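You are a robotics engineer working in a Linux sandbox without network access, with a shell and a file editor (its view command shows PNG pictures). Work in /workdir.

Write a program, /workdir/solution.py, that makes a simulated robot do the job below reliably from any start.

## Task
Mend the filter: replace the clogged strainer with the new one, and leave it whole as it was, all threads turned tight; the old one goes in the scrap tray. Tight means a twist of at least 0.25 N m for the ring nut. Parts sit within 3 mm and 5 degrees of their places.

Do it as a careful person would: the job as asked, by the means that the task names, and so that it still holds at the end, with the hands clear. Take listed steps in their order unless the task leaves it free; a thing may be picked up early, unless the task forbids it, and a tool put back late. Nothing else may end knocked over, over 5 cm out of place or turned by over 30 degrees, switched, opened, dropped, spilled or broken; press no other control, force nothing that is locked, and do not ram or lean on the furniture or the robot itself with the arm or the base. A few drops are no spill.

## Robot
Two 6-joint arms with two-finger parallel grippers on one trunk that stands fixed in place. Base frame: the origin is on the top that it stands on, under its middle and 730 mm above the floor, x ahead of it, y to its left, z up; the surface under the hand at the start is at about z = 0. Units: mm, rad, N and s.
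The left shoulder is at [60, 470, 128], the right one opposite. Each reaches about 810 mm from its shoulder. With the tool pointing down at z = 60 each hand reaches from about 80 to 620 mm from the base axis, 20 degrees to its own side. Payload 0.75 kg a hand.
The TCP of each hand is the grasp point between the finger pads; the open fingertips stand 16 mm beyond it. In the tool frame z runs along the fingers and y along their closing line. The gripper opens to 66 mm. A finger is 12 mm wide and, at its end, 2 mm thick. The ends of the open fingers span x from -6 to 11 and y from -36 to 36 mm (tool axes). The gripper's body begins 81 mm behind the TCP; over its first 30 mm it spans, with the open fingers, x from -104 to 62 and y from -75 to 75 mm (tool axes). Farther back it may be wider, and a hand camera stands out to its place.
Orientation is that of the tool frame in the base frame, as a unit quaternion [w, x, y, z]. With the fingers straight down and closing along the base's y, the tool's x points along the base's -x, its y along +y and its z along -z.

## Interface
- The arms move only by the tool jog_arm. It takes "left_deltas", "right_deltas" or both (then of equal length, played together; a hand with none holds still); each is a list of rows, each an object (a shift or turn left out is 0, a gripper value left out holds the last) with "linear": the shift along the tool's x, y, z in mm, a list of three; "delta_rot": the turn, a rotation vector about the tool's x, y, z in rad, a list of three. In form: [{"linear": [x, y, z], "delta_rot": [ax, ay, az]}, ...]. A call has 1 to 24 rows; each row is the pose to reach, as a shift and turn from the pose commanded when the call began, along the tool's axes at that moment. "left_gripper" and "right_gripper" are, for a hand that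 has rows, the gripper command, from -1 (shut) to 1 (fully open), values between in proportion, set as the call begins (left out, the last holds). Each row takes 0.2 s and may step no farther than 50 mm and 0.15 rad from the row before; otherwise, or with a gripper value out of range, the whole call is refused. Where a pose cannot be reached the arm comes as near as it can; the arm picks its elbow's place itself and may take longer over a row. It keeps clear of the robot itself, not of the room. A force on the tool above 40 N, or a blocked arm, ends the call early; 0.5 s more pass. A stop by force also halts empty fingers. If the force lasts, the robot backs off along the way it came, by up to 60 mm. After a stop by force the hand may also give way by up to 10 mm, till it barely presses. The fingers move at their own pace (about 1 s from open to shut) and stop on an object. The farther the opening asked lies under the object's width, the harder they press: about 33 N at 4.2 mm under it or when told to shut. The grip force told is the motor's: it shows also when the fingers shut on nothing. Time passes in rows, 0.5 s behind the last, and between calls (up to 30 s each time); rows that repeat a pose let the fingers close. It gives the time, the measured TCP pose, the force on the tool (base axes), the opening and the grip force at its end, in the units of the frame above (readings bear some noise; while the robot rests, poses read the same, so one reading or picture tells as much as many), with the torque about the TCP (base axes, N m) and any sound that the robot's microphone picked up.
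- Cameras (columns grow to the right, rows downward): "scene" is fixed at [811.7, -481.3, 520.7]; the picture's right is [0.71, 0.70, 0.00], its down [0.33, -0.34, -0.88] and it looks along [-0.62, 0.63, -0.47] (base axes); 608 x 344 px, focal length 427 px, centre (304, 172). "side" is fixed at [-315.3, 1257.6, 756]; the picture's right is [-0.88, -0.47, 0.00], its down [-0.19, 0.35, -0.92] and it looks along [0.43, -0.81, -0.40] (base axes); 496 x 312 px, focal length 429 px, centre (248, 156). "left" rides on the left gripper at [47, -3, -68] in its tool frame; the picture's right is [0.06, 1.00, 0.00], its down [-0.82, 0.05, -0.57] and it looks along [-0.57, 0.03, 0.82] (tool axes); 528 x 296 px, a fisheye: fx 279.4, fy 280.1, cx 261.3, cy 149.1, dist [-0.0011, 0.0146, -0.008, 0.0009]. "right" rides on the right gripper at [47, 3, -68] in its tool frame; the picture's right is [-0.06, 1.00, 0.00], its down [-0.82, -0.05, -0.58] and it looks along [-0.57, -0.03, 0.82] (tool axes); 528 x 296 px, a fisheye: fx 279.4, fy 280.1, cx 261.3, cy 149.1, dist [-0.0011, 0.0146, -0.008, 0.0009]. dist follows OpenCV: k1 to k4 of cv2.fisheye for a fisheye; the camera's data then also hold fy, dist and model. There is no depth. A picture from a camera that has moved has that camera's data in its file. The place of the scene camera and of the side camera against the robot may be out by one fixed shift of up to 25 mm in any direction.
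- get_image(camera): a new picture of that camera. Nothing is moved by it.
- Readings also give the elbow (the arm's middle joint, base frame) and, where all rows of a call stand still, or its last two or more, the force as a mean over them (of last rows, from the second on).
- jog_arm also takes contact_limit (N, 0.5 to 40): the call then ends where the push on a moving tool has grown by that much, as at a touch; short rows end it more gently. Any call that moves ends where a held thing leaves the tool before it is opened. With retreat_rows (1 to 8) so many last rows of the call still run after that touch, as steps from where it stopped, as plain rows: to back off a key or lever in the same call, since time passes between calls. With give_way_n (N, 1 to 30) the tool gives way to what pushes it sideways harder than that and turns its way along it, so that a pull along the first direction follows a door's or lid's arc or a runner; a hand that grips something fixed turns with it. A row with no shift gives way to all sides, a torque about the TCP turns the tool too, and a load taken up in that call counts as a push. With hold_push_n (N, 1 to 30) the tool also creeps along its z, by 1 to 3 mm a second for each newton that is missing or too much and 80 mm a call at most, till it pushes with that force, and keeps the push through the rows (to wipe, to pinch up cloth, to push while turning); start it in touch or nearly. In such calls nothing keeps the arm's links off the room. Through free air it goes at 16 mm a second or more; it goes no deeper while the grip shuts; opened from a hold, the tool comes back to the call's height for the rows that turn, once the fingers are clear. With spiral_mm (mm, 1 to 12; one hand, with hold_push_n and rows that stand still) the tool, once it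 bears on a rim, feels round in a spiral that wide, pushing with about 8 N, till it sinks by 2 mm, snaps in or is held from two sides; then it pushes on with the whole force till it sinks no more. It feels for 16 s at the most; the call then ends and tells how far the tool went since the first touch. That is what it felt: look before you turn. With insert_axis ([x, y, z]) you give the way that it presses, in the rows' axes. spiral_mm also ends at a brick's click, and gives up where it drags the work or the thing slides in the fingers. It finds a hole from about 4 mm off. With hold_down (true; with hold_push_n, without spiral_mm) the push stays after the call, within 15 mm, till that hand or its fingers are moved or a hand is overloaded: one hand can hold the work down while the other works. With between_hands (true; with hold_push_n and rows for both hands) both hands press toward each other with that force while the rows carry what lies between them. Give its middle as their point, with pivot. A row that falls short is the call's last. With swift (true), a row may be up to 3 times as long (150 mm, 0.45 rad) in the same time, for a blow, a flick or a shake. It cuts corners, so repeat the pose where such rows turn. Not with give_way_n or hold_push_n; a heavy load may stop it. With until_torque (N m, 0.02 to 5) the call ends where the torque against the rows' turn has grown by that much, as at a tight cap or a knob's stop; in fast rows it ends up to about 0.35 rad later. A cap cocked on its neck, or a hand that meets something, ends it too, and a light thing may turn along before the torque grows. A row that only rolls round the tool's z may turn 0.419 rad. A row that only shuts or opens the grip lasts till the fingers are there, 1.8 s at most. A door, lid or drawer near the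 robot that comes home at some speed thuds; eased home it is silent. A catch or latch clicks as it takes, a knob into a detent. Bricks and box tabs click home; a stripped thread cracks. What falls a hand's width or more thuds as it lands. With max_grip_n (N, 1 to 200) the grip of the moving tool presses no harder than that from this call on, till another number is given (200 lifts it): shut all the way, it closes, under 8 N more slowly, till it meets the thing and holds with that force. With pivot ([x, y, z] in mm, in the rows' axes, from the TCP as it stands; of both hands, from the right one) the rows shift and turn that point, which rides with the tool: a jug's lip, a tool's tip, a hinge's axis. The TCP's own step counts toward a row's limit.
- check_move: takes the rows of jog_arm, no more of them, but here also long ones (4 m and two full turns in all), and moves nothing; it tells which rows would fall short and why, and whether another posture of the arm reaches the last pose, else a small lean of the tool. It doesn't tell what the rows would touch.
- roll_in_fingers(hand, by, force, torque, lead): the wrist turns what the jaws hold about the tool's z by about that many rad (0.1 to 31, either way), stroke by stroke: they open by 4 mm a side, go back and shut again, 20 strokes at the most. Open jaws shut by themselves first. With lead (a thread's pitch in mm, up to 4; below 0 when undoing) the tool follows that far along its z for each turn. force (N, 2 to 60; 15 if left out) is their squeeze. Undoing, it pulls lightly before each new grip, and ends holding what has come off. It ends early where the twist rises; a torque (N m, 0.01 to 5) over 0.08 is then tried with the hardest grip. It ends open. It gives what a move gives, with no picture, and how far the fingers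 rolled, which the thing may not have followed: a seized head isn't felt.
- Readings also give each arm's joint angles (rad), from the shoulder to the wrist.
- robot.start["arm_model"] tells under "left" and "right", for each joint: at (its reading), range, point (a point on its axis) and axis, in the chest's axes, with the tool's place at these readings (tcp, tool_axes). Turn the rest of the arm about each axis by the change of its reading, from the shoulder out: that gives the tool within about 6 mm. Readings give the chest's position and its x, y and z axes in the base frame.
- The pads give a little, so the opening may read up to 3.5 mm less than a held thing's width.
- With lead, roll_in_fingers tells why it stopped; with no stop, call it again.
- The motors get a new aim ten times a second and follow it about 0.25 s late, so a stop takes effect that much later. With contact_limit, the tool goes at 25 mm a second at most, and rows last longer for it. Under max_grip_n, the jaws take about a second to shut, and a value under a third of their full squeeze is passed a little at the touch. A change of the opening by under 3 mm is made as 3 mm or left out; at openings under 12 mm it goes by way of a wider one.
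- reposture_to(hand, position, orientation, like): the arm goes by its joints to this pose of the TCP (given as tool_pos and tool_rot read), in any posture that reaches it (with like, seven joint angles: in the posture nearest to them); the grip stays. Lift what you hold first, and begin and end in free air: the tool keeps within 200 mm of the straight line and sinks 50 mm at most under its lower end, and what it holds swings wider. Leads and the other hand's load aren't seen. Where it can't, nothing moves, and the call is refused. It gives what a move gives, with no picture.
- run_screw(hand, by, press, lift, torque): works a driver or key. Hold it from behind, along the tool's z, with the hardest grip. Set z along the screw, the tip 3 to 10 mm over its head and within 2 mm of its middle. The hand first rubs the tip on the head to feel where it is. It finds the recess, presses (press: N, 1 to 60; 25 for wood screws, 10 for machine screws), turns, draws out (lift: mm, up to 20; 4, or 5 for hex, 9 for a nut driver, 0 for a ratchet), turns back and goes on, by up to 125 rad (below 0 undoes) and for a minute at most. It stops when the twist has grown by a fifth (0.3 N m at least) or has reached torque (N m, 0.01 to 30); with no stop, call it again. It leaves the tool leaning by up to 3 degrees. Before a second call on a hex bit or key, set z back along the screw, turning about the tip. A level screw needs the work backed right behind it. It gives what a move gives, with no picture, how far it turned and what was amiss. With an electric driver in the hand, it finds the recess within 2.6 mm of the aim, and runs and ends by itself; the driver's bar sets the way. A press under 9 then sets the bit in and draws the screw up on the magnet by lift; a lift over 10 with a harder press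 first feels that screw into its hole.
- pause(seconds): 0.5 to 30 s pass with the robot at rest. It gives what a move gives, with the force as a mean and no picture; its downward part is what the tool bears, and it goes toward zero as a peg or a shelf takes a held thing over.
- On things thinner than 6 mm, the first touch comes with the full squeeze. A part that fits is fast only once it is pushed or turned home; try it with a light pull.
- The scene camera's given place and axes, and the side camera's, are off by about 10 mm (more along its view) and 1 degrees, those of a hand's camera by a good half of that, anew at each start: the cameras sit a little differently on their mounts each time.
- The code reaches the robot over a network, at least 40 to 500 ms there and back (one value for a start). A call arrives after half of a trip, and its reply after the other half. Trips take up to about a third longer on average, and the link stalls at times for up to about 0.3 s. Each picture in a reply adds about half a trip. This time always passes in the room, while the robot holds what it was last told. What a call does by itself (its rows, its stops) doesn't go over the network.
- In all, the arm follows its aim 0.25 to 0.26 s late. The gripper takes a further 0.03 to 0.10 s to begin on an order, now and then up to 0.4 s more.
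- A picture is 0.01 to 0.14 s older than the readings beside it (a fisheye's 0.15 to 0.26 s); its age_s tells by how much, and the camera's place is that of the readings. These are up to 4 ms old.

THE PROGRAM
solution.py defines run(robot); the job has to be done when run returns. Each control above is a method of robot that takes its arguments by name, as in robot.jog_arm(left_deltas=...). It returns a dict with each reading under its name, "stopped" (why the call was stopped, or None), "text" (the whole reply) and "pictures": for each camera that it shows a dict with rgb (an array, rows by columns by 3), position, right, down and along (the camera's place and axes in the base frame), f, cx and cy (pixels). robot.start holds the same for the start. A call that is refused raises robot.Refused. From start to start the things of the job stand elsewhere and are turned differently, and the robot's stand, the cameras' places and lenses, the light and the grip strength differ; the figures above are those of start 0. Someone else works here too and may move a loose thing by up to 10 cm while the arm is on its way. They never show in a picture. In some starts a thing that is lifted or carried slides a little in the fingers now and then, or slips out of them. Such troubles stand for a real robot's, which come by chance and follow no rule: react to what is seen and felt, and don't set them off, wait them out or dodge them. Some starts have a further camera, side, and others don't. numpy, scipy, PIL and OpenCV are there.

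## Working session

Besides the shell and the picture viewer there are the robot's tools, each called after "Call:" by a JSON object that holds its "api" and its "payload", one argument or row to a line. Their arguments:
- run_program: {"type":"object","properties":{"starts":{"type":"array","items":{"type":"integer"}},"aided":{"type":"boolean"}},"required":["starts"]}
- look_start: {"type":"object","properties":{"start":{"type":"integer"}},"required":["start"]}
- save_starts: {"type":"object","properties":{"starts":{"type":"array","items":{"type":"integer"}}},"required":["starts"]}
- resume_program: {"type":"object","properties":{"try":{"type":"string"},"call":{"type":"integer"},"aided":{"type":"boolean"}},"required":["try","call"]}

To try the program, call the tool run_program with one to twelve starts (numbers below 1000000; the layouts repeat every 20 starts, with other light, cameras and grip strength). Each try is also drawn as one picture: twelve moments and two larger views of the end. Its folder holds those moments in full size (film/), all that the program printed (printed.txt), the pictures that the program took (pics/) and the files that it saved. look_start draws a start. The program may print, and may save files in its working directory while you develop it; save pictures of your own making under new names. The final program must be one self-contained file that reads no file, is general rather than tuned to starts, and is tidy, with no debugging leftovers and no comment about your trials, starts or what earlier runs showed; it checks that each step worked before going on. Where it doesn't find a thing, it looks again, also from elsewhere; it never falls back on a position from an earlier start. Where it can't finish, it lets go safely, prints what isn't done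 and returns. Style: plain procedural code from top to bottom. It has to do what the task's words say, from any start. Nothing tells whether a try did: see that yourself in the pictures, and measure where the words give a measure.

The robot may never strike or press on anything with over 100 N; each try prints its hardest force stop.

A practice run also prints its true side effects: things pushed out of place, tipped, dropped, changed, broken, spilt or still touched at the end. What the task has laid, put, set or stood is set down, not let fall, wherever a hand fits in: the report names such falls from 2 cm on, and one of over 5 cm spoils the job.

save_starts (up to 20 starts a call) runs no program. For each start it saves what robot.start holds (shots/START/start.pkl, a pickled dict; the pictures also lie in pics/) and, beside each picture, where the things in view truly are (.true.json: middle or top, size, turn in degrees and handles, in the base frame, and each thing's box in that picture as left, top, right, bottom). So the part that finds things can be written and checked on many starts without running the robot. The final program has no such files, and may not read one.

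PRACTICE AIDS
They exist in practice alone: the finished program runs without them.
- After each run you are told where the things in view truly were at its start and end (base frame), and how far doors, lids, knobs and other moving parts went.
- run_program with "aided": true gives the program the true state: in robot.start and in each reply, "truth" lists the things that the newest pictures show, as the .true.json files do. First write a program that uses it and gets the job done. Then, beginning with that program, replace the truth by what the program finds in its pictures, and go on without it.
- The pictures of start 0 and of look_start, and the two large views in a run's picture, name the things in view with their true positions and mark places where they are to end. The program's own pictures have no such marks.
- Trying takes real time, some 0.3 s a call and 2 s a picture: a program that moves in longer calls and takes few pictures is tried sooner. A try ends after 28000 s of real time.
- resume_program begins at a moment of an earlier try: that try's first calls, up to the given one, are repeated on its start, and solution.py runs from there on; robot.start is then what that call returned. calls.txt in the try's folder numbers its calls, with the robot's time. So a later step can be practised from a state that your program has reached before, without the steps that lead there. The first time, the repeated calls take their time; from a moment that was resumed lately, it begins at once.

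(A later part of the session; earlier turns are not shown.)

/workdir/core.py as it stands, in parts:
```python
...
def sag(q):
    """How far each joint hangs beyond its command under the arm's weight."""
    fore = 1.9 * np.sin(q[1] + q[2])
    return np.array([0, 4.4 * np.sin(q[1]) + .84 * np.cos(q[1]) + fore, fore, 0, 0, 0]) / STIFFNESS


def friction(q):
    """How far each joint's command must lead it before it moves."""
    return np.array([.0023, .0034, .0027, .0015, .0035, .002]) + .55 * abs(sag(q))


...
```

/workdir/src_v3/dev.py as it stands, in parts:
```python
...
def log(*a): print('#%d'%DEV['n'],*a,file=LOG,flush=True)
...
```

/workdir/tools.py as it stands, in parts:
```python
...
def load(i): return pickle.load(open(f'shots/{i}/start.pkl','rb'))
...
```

View /workdir/runs/029_start84/film.png

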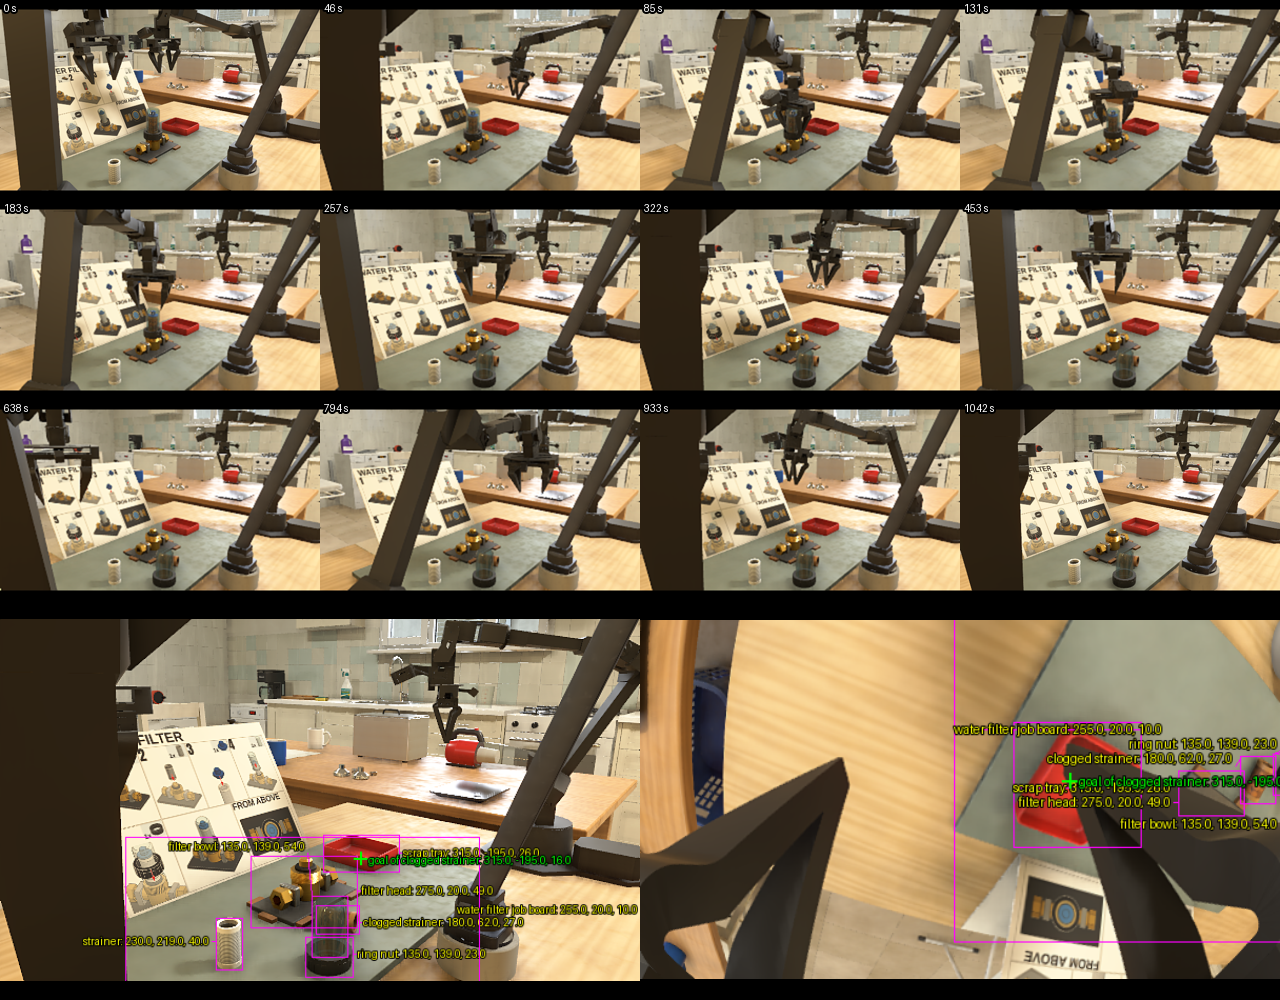

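```bash
cd /workdir; cat > lg.sh <<'E'
#!/bin/bash
awk -F'#' -v a=$2 -v b=$3 '{split($2,x," "); if (x[1]>=a && x[1]<=b) print}' runs/$1/log.txt | cut -c1-${4:-170}
E
chmod +x lg.sh; grep -h "EVENT slid\|EVENT DROP\|EVENT blocked" runs/02[1259]_*/log.txt runs/01[56]_*/log.txt; echo; ./lg.sh 029_start82 138 160; echo; ./lg.sh 029_start88 158 176; echo; ./lg.sh 029_start83 258 268; echo; ./lg.sh 029_start80 326 345
```

```text
#145 EVENT slid cap [ 0.0  0.1 -3.8]
#887 EVENT slid bowl [ 1.6 -3.2  0.4]
#281 EVENT slid bowl [ 1.0  2.4 -0.6]
#122 EVENT slid bowl [ 1.3 -2.1  1.0]
#226 EVENT slid new [ 1.6 -1.6  1.3]
#160 EVENT slid cap [-0.4  0.3 -4.6]
#338 EVENT DROP bowl from [-100.0  158.0   97.0]
#208 EVENT slid old [0.7 0.6 4.0]
#114 EVENT slid bowl None
#116 EVENT slid bowl [ -0.2  -0.1 -37.1]
#180 EVENT slid old [1.1 1.7 2.5]

#138   mv l 15 at [-14.3  18.3 195.8] miss [-0.4  0.8 -0.1] 0.2 w 49.9 Fz -6.1 
#139 look 20 l True at [-14.1  18.2 196.0] corr [ 0.2 -0.1  0.2] [-0.0  0.0  0.0]
#139 spot cap True [  0.5   0.3 120.0] cap[  1.0   0.0 120.0] y-90 t0
#140   mv l 3 at [ -5.8   7.2 169.1] miss [-0.7 -0.1 -0.4] 0.3 w 49.9 Fz 2.5 
#141 look 21 l True at [ -5.7   7.1 169.1] corr [ 0.1 -0.0 -0.0] [0.0 0.0 0.0]
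#141 spot cap True [  0.6   0.2 120.5] cap[  1.0   0.0 120.0] y-90 t0
#142   mv l 1 at [ -0.4   0.9 157.6] miss [-0.4  0.0  0.0] 0.2 w 49.9 Fz -2.8 
#143   mv l 1 at [  0.8  -0.1 152.4] miss [ 0.1 -0.2  0.7] 0.3 w 49.9 Fz -1.5 
#144 look 22 l True at [  0.8  -0.2 152.9] corr [-0.0 -0.1  0.5] [-0.0 -0.0  0.0]
#144 spot cap True [  0.9   0.0 119.7] cap[  1.0   0.0 120.0] y-90 t0
#145   mv l 1 at [  2.1  -1.1 150.3] miss [ 1.2 -0.7 -0.5] 0.3 w 49.9 Fz -5.2 
#146   mv l 1 at [  1.8  -0.3 149.5] miss [ 0.5 -0.3 -1.3] 0.1 w 49.9 Fz 0.4 
#150   mv l 2 at [ -1.7   4.5 174.0] miss [-0.0  0.3 -2.7] 0.3 w 50.2 Fz -6.6 
#150 EVENT nopick cap
#150 find cap [  0.9   0.0 119.7]
#151   mv l 9 at [-59.0  75.4 236.5] miss [-0.0  0.1 -1.5] 0.2 w 65.9 Fz 1.2 
#152 look 23 l True at [-59.2  75.5 236.4] corr [-0.2  0.1 -0.0] [ 0.0 -0.0  0.0]
#152 spot cap True [  0.6  -0.1 120.6] cap[  1.0   0.0 120.0] y-84 t0
#153   mv l 5 at [-35.9  44.4 268.4] miss [-1.9  1.1 -1.3] 0.1 w 65.9 Fz -8.7 
#154 look 24 l True at [-35.9  44.4 268.4] corr [ 0.0 -0.1 -0.0] [0.0 0.0 0.0]
#154 spot cap True [  0.6  -0.1 120.5] cap[  1.0   0.0 120.0] y-84 t0
#154 EVENT found cap 2
#154 checkpoint 2
#154 CARRY cap (0, 0)
#154 pick left cap lean 10
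#155   mv l 7 at [-13.7  17.6 198.2] miss [-0.4  0.3  1.7] 0.4 w 49.9 Fz 4.1 
#156 look 25 l True at [-13.6  17.5 198.2] corr [ 0.1 -0.1  0.0] [-0.0  0.0  0.0]
#156 spot cap True [  0.7  -0.1 120.3] cap[  1.0   0.0 120.0] y-84 t0
#157   mv l 4 at [ -5.5   7.3 170.7] miss [-0.6  0.4  0.9] 0.1 w 49.9 Fz 4.8 
#158 look 26 l True at [ -5.3   7.2 170.7] corr [ 0.2 -0.1 -0.0] [ 0.0  0.0 -0.0]
#158 spot cap True [  0.9  -0.3 120.7] cap[  1.0   0.0 120.0] y-84 t0
#159   mv l 2 at [ -0.1   1.1 156.4] miss [-0.5  0.8 -1.4] 0.1 w 49.9 Fz -2.6 
#160   mv l 1 at [  1.1  -0.0 152.6] miss [0.1 0.4 0.7] 0.1 w 49.9 Fz -2.4 

#158   mv l 1 at [  0.1  -0.1 155.2] miss [-0.0 -0.1  2.3] 0.4 w 49.6 Fz -1.8 
#159   mv l 1 at [  0.1  -0.7 155.8] miss [-0.1 -0.5  3.9] 0.5 w 49.6 Fz 1.5 
#160   mv l 1 at [ -1.3   1.4 146.9] miss [-1.4  1.4 -3.4] 0.5 w 49.6 Fz -0.5 
#161   mv l 1 at [ -1.9   1.9 150.1] miss [-2.0  1.9 -1.5] 0.6 w 49.6 Fz -2.6 
#162   mv l 1 at [  0.7  -1.5 156.0] miss [ 0.4 -1.4  4.1] 0.6 w 49.6 Fz -3.7 
#163 look 20 l True at [  1.0  -1.8 156.2] corr [ 0.3 -0.4  0.2] [ 0.0  0.0 -0.0]
#163 spot cap True [ -0.0   0.0 120.3] cap[  0.0   0.0 120.0] y-90 t0
#164   mv l 1 at [ -0.2   0.1 150.1] miss [-0.1  0.4 -1.4] 0.2 w 49.6 Fz 0.2 
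#168   mv l 2 at [ -2.1   2.9 176.9] miss [ 0.8 -1.0 -1.0] 0.2 w 50.2 Fz -6.0 
#168 EVENT nopick cap
#168 find cap [ -0.0   0.0 120.3]
#169   mv l 9 at [-55.6  79.6 238.3] miss [-0.4  0.8  0.3] 0.2 w 66.0 Fz 3.3 
#170 look 21 l True at [-55.9  79.8 238.6] corr [-0.3  0.2  0.3] [ 0.0 -0.0  0.0]
#170 spot cap True [  0.2  -0.4 120.4] cap[  0.0   0.0 120.0] y-89 t0
#171   mv l 5 at [-32.3  45.8 270.5] miss [-0.5  0.9  1.0] 0.2 w 66.0 Fz -9.4 
#172 look 22 l True at [-32.3  45.9 270.6] corr [0.0 0.1 0.0] [0.0 0.0 0.0]
#172 spot cap True [ -0.5   0.4 122.2] cap[  0.0   0.0 120.0] y-89 t0
#172 EVENT found cap 2
#172 checkpoint 2
#172 CARRY cap (0, 0)
#172 pick left cap lean 10
#173   mv l 7 at [-14.0  18.7 198.6] miss [-0.7  0.0  0.5] 0.1 w 49.9 Fz 4.4 
#174 look 23 l True at [-14.0  18.7 198.5] corr [-0.0  0.1 -0.1] [0.0 0.0 0.0]
#174 spot cap True [ -0.1   0.0 121.1] cap[  0.0   0.0 120.0] y-89 t0
#175   mv l 4 at [ -5.8   7.6 172.9] miss [-0.6  0.3  2.3] 0.2 w 49.9 Fz -0.7 
#176 look 24 l True at [ -5.8   7.5 172.6] corr [-0.0 -0.1 -0.3] [ 0.0  0.0 -0.0]
#176 spot cap True [  0.1  -0.1 120.9] cap[  0.0   0.0 120.0] y-89 t0

#258   mv l 1 at [  1.2  -1.4 121.1] miss [ 0.3 -0.2  3.0] 0.3 w 28.3 Fz 16.7 new[ 0.0  0.0 73.5] y-93 t0
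#258 put new 0.2195937449937162 new[ 0.0  0.0 73.5] y-93 t0
#261   mv l 3 at [ -3.4   4.8 158.6] miss [-0.4  1.0 -1.8] 0.3 w 54.3 Fz -4.5 
#262   mv l 2 at [-16.1  20.4 176.0] miss [ 0.0  0.2 -1.3] 0.2 w 54.3 Fz 1.8 
#263 look 39 l True at [-15.9  20.8 176.2] corr [0.2 0.4 0.2] [-0.0  0.0 -0.0]
#263 spot new False [ 0.0  0.0 73.0] new[ 0.0  0.0 73.5] y-93 t0
#263 find new [ 0.0  0.0 73.0]
#264   mv l 7 at [-58.4  75.8 238.2] miss [1.2 0.4 0.3] 0.5 w 66.1 Fz 2.6 
#265 look 40 l True at [-58.7  76.0 238.5] corr [-0.3  0.2  0.2] [ 0.0 -0.0  0.0]
#265 spot new True [ 0.5  0.1 73.1] new[ 0.0  0.0 73.5] y-93 t0
#266   mv l 4 at [-34.7  43.8 222.8] miss [-0.8  0.2  0.6] 0.2 w 66.1 Fz -6.5 
#267 look 41 l True at [-34.7  44.0 222.9] corr [-0.0  0.2  0.1] [-0.0  0.0  0.0]
#267 spot new True [ 0.3  0.1 73.8] new[ 0.0  0.0 73.5] y-93 t0
#267 EVENT found new 2
#267 checkpoint 2
#267 CARRY cap filter
#267 pick left cap lean 10
#268   mv l 14 at [-29.2 175.4  87.7] miss [ 0.2 -0.7  0.6] 0.2 w 50.1 Fz -0.2 

#326 look 49 l True at [-117.9  184.0  121.0] corr [ 0.1  0.1 -0.1] [-0.0  0.0  0.0]
#326 spot bowl True [-98.7 158.1  11.8] bowl[-98.0 157.0  12.6] y-39 t0
#327   mv l 5 at [-99.6 159.3  64.2] miss [-0.4  0.6 -0.7] 0.4 w 65.7 Fz 0.9 
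#328   mv l 1 at [-97.4 157.7  59.3] miss [ 1.1 -0.3  0.4] 0.4 w 65.7 Fz 0.0 
#329   mv l 1 at [-98.2 158.1  58.0] miss [ 0.4  0.1 -0.6] 0.2 w 65.7 Fz 4.2 
#330 look 50 l True at [-98.5 158.0  58.1] corr [-0.3 -0.1  0.1] [0.0 0.0 0.0]
#330 spot bowl True [-98.9 158.2  11.7] bowl[-98.0 157.0  12.6] y-39 t0
#332   mv l 1 at [-98.5 159.9  59.1] miss [ 0.6  1.1 -1.3] 0.4 w 41.7 Fz -5.6 bowl[-97.0 157.0  12.6] y-38 t0
#333   mv l 1 at [-99.6 159.3  61.0] miss [-0.4  0.5 -1.1] 0.3 w 41.7 Fz -8.2 bowl[-98.0 157.0  12.6] y-37 t0
#334   mv l 1 at [-99.3 158.5  64.2] miss [-0.2 -0.4  0.2] 0.2 w 41.7 Fz -7.0 bowl[-98.0 157.0  12.6] y-37 t0
#335   mv l 1 at [-98.7 158.4  67.1] miss [ 0.4 -0.4 -0.1] 0.2 w 41.7 Fz -7.6 bowl[-98.0 157.0  12.6] y-37 t0
#336   mv l 1 at [-99.5 160.0  70.1] miss [-0.4  1.1 -0.0] 0.4 w 41.7 Fz -7.5 bowl[-99.0 158.0  14.6] y-38 t0
#337 jog_arm >> ['stopped in row 8 (left hand): the held thing left the tool; the commanded pose is now the measured one'] stopped in row 8 (left hand): the held thing le
#338   mv l 6 at [-100.4  158.7  153.0] miss [-1.2 -0.1 -1.3] 0.2 w 0.0 Fz -1.2 bowl[-101.0  154.0   12.6] y-37 t0
#338 EVENT DROP bowl from [-100.0  158.0   97.0]
#339   mv l 3 at [-100.1  158.6  191.9] miss [ 0.2 -0.1 -1.2] 0.3 w 0.0 Fz -6.4 
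#339 find bowl [-100.3  158.1   12.0]
#340   mv l 8 at [-156.9  235.7  238.0] miss [0.9 0.5 0.0] 0.2 w 65.7 Fz 2.1 
#341 look 51 l True at [-156.6  235.7  237.9] corr [ 0.3  0.0 -0.1] [-0.0 -0.0  0.0]
#341 spot bowl True [-101.2  154.8   11.9] bowl[-101.0  154.0   12.6] y-37 t0
#342   mv l 7 at [-133.5  200.0  161.4] miss [0.5 0.6 0.4] 0.1 w 65.7 Fz 4.3 
#343 look 52 l True at [-133.5  200.2  161.5] corr [-0.0  0.2  0.0] [ 0.0 -0.0 -0.0]
#343 spot bowl True [-101.2  154.7   11.6] bowl[-101.0  154.0   12.6] y-37 t0
#343 EVENT found bowl 2
#343 EVENT -> bowl[-101.0  154.0   12.6] y-37 t0
#343 checkpoint 2
#343 CARRY bowl filter
#343 pick left bowl lean 10
#344   mv l 2 at [-134.0  199.2  167.8] miss [-0.5  0.5 -0.1] 0.2 w 65.7 Fz -4.5 
#345 look 53 l True at [-133.9  199.0  167.8] corr [ 0.1 -0.2  0.0] [-0.0 -0.0 -0.0]
#345 spot bowl True [-101.1  155.1   11.4] bowl[-101.0  154.0   12.6] y-37 t0
```

```bash
cd /workdir; cat > t33.py <<'E'
from core import *
import pickle,glob,sys
np.set_printoptions(suppress=True,linewidth=200,precision=2)
for d in sorted(glob.glob(sys.argv[1])):
    L=pickle.load(open(d+'/log.pkl','rb')); out=[]
    for name in ('left','right'):
        M=[m for m in L['moves'] if m['name']==name and not m['held']]
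        if len(M)<60: continue
        for j in (0,1,2):
            for s in (1,-1):
                r1=[];rn=[]
                for m in M:
                    p=np.r_[[m['q0']],m['path']]
                    lead=s*(m['c']-m['q']+sag(m['q']))[j]/friction(m['q'])[j]
                    if len(m['path'])==1:
                        if s*(m['q']-m['q0'])[j]>.0015: r1.append(lead)
                    elif s*(p[-1]-p[-3])[j]>.002 and s*(p[-1]-p[-2])[j]>=0: rn.append(lead)
                out.append('j%d%+d %.2f~%.2f|%.2f~%.2f'%(j,s,np.median(r1),np.std(r1),np.median(rn),np.std(rn)))
        print(d[-2:],name[0],'  '.join(out))
    if d.endswith(('82','88')):
        print([ (i+1,o.get('left_width')) for i,(k,kw,o) in enumerate(L['calls']) if kw.get('left_gripper')==-1][4:9])
E
python3 t33.py 'runs/029_*'; ./lg.sh 029_start88 150 162
```

```text
80 l j0+1 0.41~0.46|1.32~0.57  j0-1 0.86~0.43|1.34~0.76  j1+1 0.90~0.40|0.94~0.15  j1-1 0.80~0.69|0.89~0.27  j2+1 0.54~0.86|0.89~0.64  j2-1 0.58~0.82|1.10~0.88
81 r j0+1 0.32~0.45|-0.04~0.00  j0-1 1.28~0.71|1.28~0.89  j1+1 1.02~0.41|1.02~0.21  j1-1 1.02~0.55|1.12~0.19  j2+1 0.76~0.56|1.19~0.45  j2-1 0.52~1.07|0.79~0.74
82 l j0+1 0.69~0.36|0.63~1.05  j0-1 1.23~0.32|2.78~0.28  j1+1 1.09~0.19|1.02~0.23  j1-1 0.90~0.14|0.95~0.23  j2+1 0.31~0.73|0.87~0.50  j2-1 1.51~0.74|1.41~0.76
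[(81, 56.0), (101, 41.3), (147, 30.1), (163, 14.4), (247, 28.8)]
83 l j0+1 1.02~0.51|1.03~0.83  j0-1 0.83~0.76|1.54~0.77  j1+1 0.98~0.48|0.95~0.21  j1-1 0.90~0.19|0.98~0.29  j2+1 0.39~0.87|1.02~0.77  j2-1 1.11~0.56|1.24~0.75
84 l j0+1 0.32~0.49|-1.15~1.61  j0-1 1.68~0.43|1.68~1.30  j1+1 0.99~0.21|0.92~0.27  j1-1 1.02~0.17|1.03~0.43  j2+1 0.65~0.60|0.99~0.54  j2-1 0.95~0.88|0.72~0.72
84 r j0+1 0.32~0.49|-1.15~1.61  j0-1 1.68~0.43|1.68~1.30  j1+1 0.99~0.21|0.92~0.27  j1-1 1.02~0.17|1.03~0.43  j2+1 0.65~0.60|0.99~0.54  j2-1 0.95~0.88|0.72~0.72  j0+1 nan~nan|0.80~1.64  j0-1 nan~nan|1.69~1.50  j1+1 nan~nan|0.84~0.32  j1-1 nan~nan|1.11~0.15  j2+1 nan~nan|1.21~0.42  j2-1 nan~nan|0.79~0.77
85 r j0+1 0.81~0.51|0.47~0.00  j0-1 0.60~0.00|1.00~0.91  j1+1 1.13~0.19|0.98~0.15  j1-1 0.97~0.10|0.94~0.23  j2+1 0.71~0.63|0.85~0.54  j2-1 0.97~0.46|0.96~0.45
86 l j0+1 1.56~1.10|2.38~2.12  j0-1 -0.18~1.14|0.59~1.01  j1+1 0.96~0.44|0.80~0.35  j1-1 1.07~0.19|1.02~0.30  j2+1 1.64~0.88|1.05~1.15  j2-1 0.51~1.38|0.68~1.02
87 l j0+1 0.08~0.63|1.32~0.90  j0-1 1.75~0.92|1.27~0.59  j1+1 0.96~0.27|0.96~0.19  j1-1 0.98~0.84|1.00~0.21  j2+1 1.25~0.99|1.24~0.80  j2-1 1.02~1.50|1.04~0.84
88 l j0+1 0.87~1.26|0.47~1.13  j0-1 1.19~0.76|1.42~0.62  j1+1 0.93~0.52|1.05~0.26  j1-1 0.92~0.59|0.93~0.26  j2+1 1.01~1.03|0.82~0.80  j2-1 0.95~1.22|1.07~1.25
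[(84, 55.8), (110, 41.9), (165, 30.1), (182, 14.6), (262, 28.8)]
89 r j0+1 0.85~0.47|3.18~0.73  j0-1 0.34~0.58|0.96~1.77  j1+1 0.98~0.25|0.81~0.33  j1-1 0.92~0.45|1.15~0.27  j2+1 1.05~0.65|1.41~0.63  j2-1 0.82~0.92|0.91~0.69
90 l j0+1 0.41~0.59|0.90~1.31  j0-1 0.93~0.81|1.42~0.52  j1+1 1.00~0.14|0.88~0.25  j1-1 0.94~0.07|1.07~0.19  j2+1 0.48~0.74|0.94~0.53  j2-1 0.86~0.32|0.82~0.65
91 r j0+1 1.14~1.29|0.97~0.43  j0-1 0.47~1.90|0.48~0.55  j1+1 1.03~0.20|1.02~0.17  j1-1 0.73~0.64|0.99~0.28  j2+1 0.63~0.50|1.11~0.38  j2-1 0.88~0.73|0.97~0.60
#150   mv l 3 at [ -5.0   8.3 169.8] miss [0.4 0.9 0.2] 0.3 w 49.6 Fz 3.1 
#151 look 19 l True at [ -4.8   7.9 169.9] corr [ 0.2 -0.3  0.1] [-0.0  0.0  0.0]
#151 spot cap True [ -0.0   0.1 120.4] cap[  0.0   0.0 120.0] y-90 t0
#152   mv l 1 at [  0.7  -0.6 158.7] miss [ 1.2 -1.4  1.2] 0.6 w 49.6 Fz -0.5 
#153   mv l 1 at [  0.9  -1.2 152.2] miss [ 0.7 -1.3  0.6] 0.2 w 49.6 Fz 2.5 
#154   mv l 1 at [ -0.9   1.1 147.1] miss [-0.9  1.0 -4.2] 0.4 w 49.6 Fz 3.6 
#155   mv l 1 at [  0.5  -0.4 154.7] miss [ 0.5 -0.3  3.1] 0.1 w 49.6 Fz -4.1 
#156   mv l 1 at [  1.0  -1.1 151.7] miss [ 0.8 -1.1  0.1] 0.4 w 49.6 Fz 3.1 
#157   mv l 1 at [  0.1   0.1 148.8] miss [-0.1  0.0 -2.9] 0.3 w 49.6 Fz 2.4 
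#158   mv l 1 at [  0.1  -0.1 155.2] miss [-0.0 -0.1  2.3] 0.4 w 49.6 Fz -1.8 
#159   mv l 1 at [  0.1  -0.7 155.8] miss [-0.1 -0.5  3.9] 0.5 w 49.6 Fz 1.5 
#160   mv l 1 at [ -1.3   1.4 146.9] miss [-1.4  1.4 -3.4] 0.5 w 49.6 Fz -0.5 
#161   mv l 1 at [ -1.9   1.9 150.1] miss [-2.0  1.9 -1.5] 0.6 w 49.6 Fz -2.6 
#162   mv l 1 at [  0.7  -1.5 156.0] miss [ 0.4 -1.4  4.1] 0.6 w 49.6 Fz -3.7 
numpy/_core/fromnumeric.py:3860: RuntimeWarning: Mean of empty slice.
  return _methods._mean(a, axis=axis, dtype=dtype,
numpy/_core/_methods.py:144: RuntimeWarning: invalid value encountered in scalar divide
  ret = ret.dtype.type(ret / rcount)
numpy/_core/_methods.py:222: RuntimeWarning: Degrees of freedom <= 0 for slice
  ret = _var(a, axis=axis, dtype=dtype, out=out, ddof=ddof,
numpy/_core/_methods.py:180: RuntimeWarning: invalid value encountered in divide
  arrmean = um.true_divide(arrmean, div, out=arrmean,
numpy/_core/_methods.py:214: RuntimeWarning: invalid value encountered in scalar divide
  ret = ret.dtype.type(ret / rcount)
```

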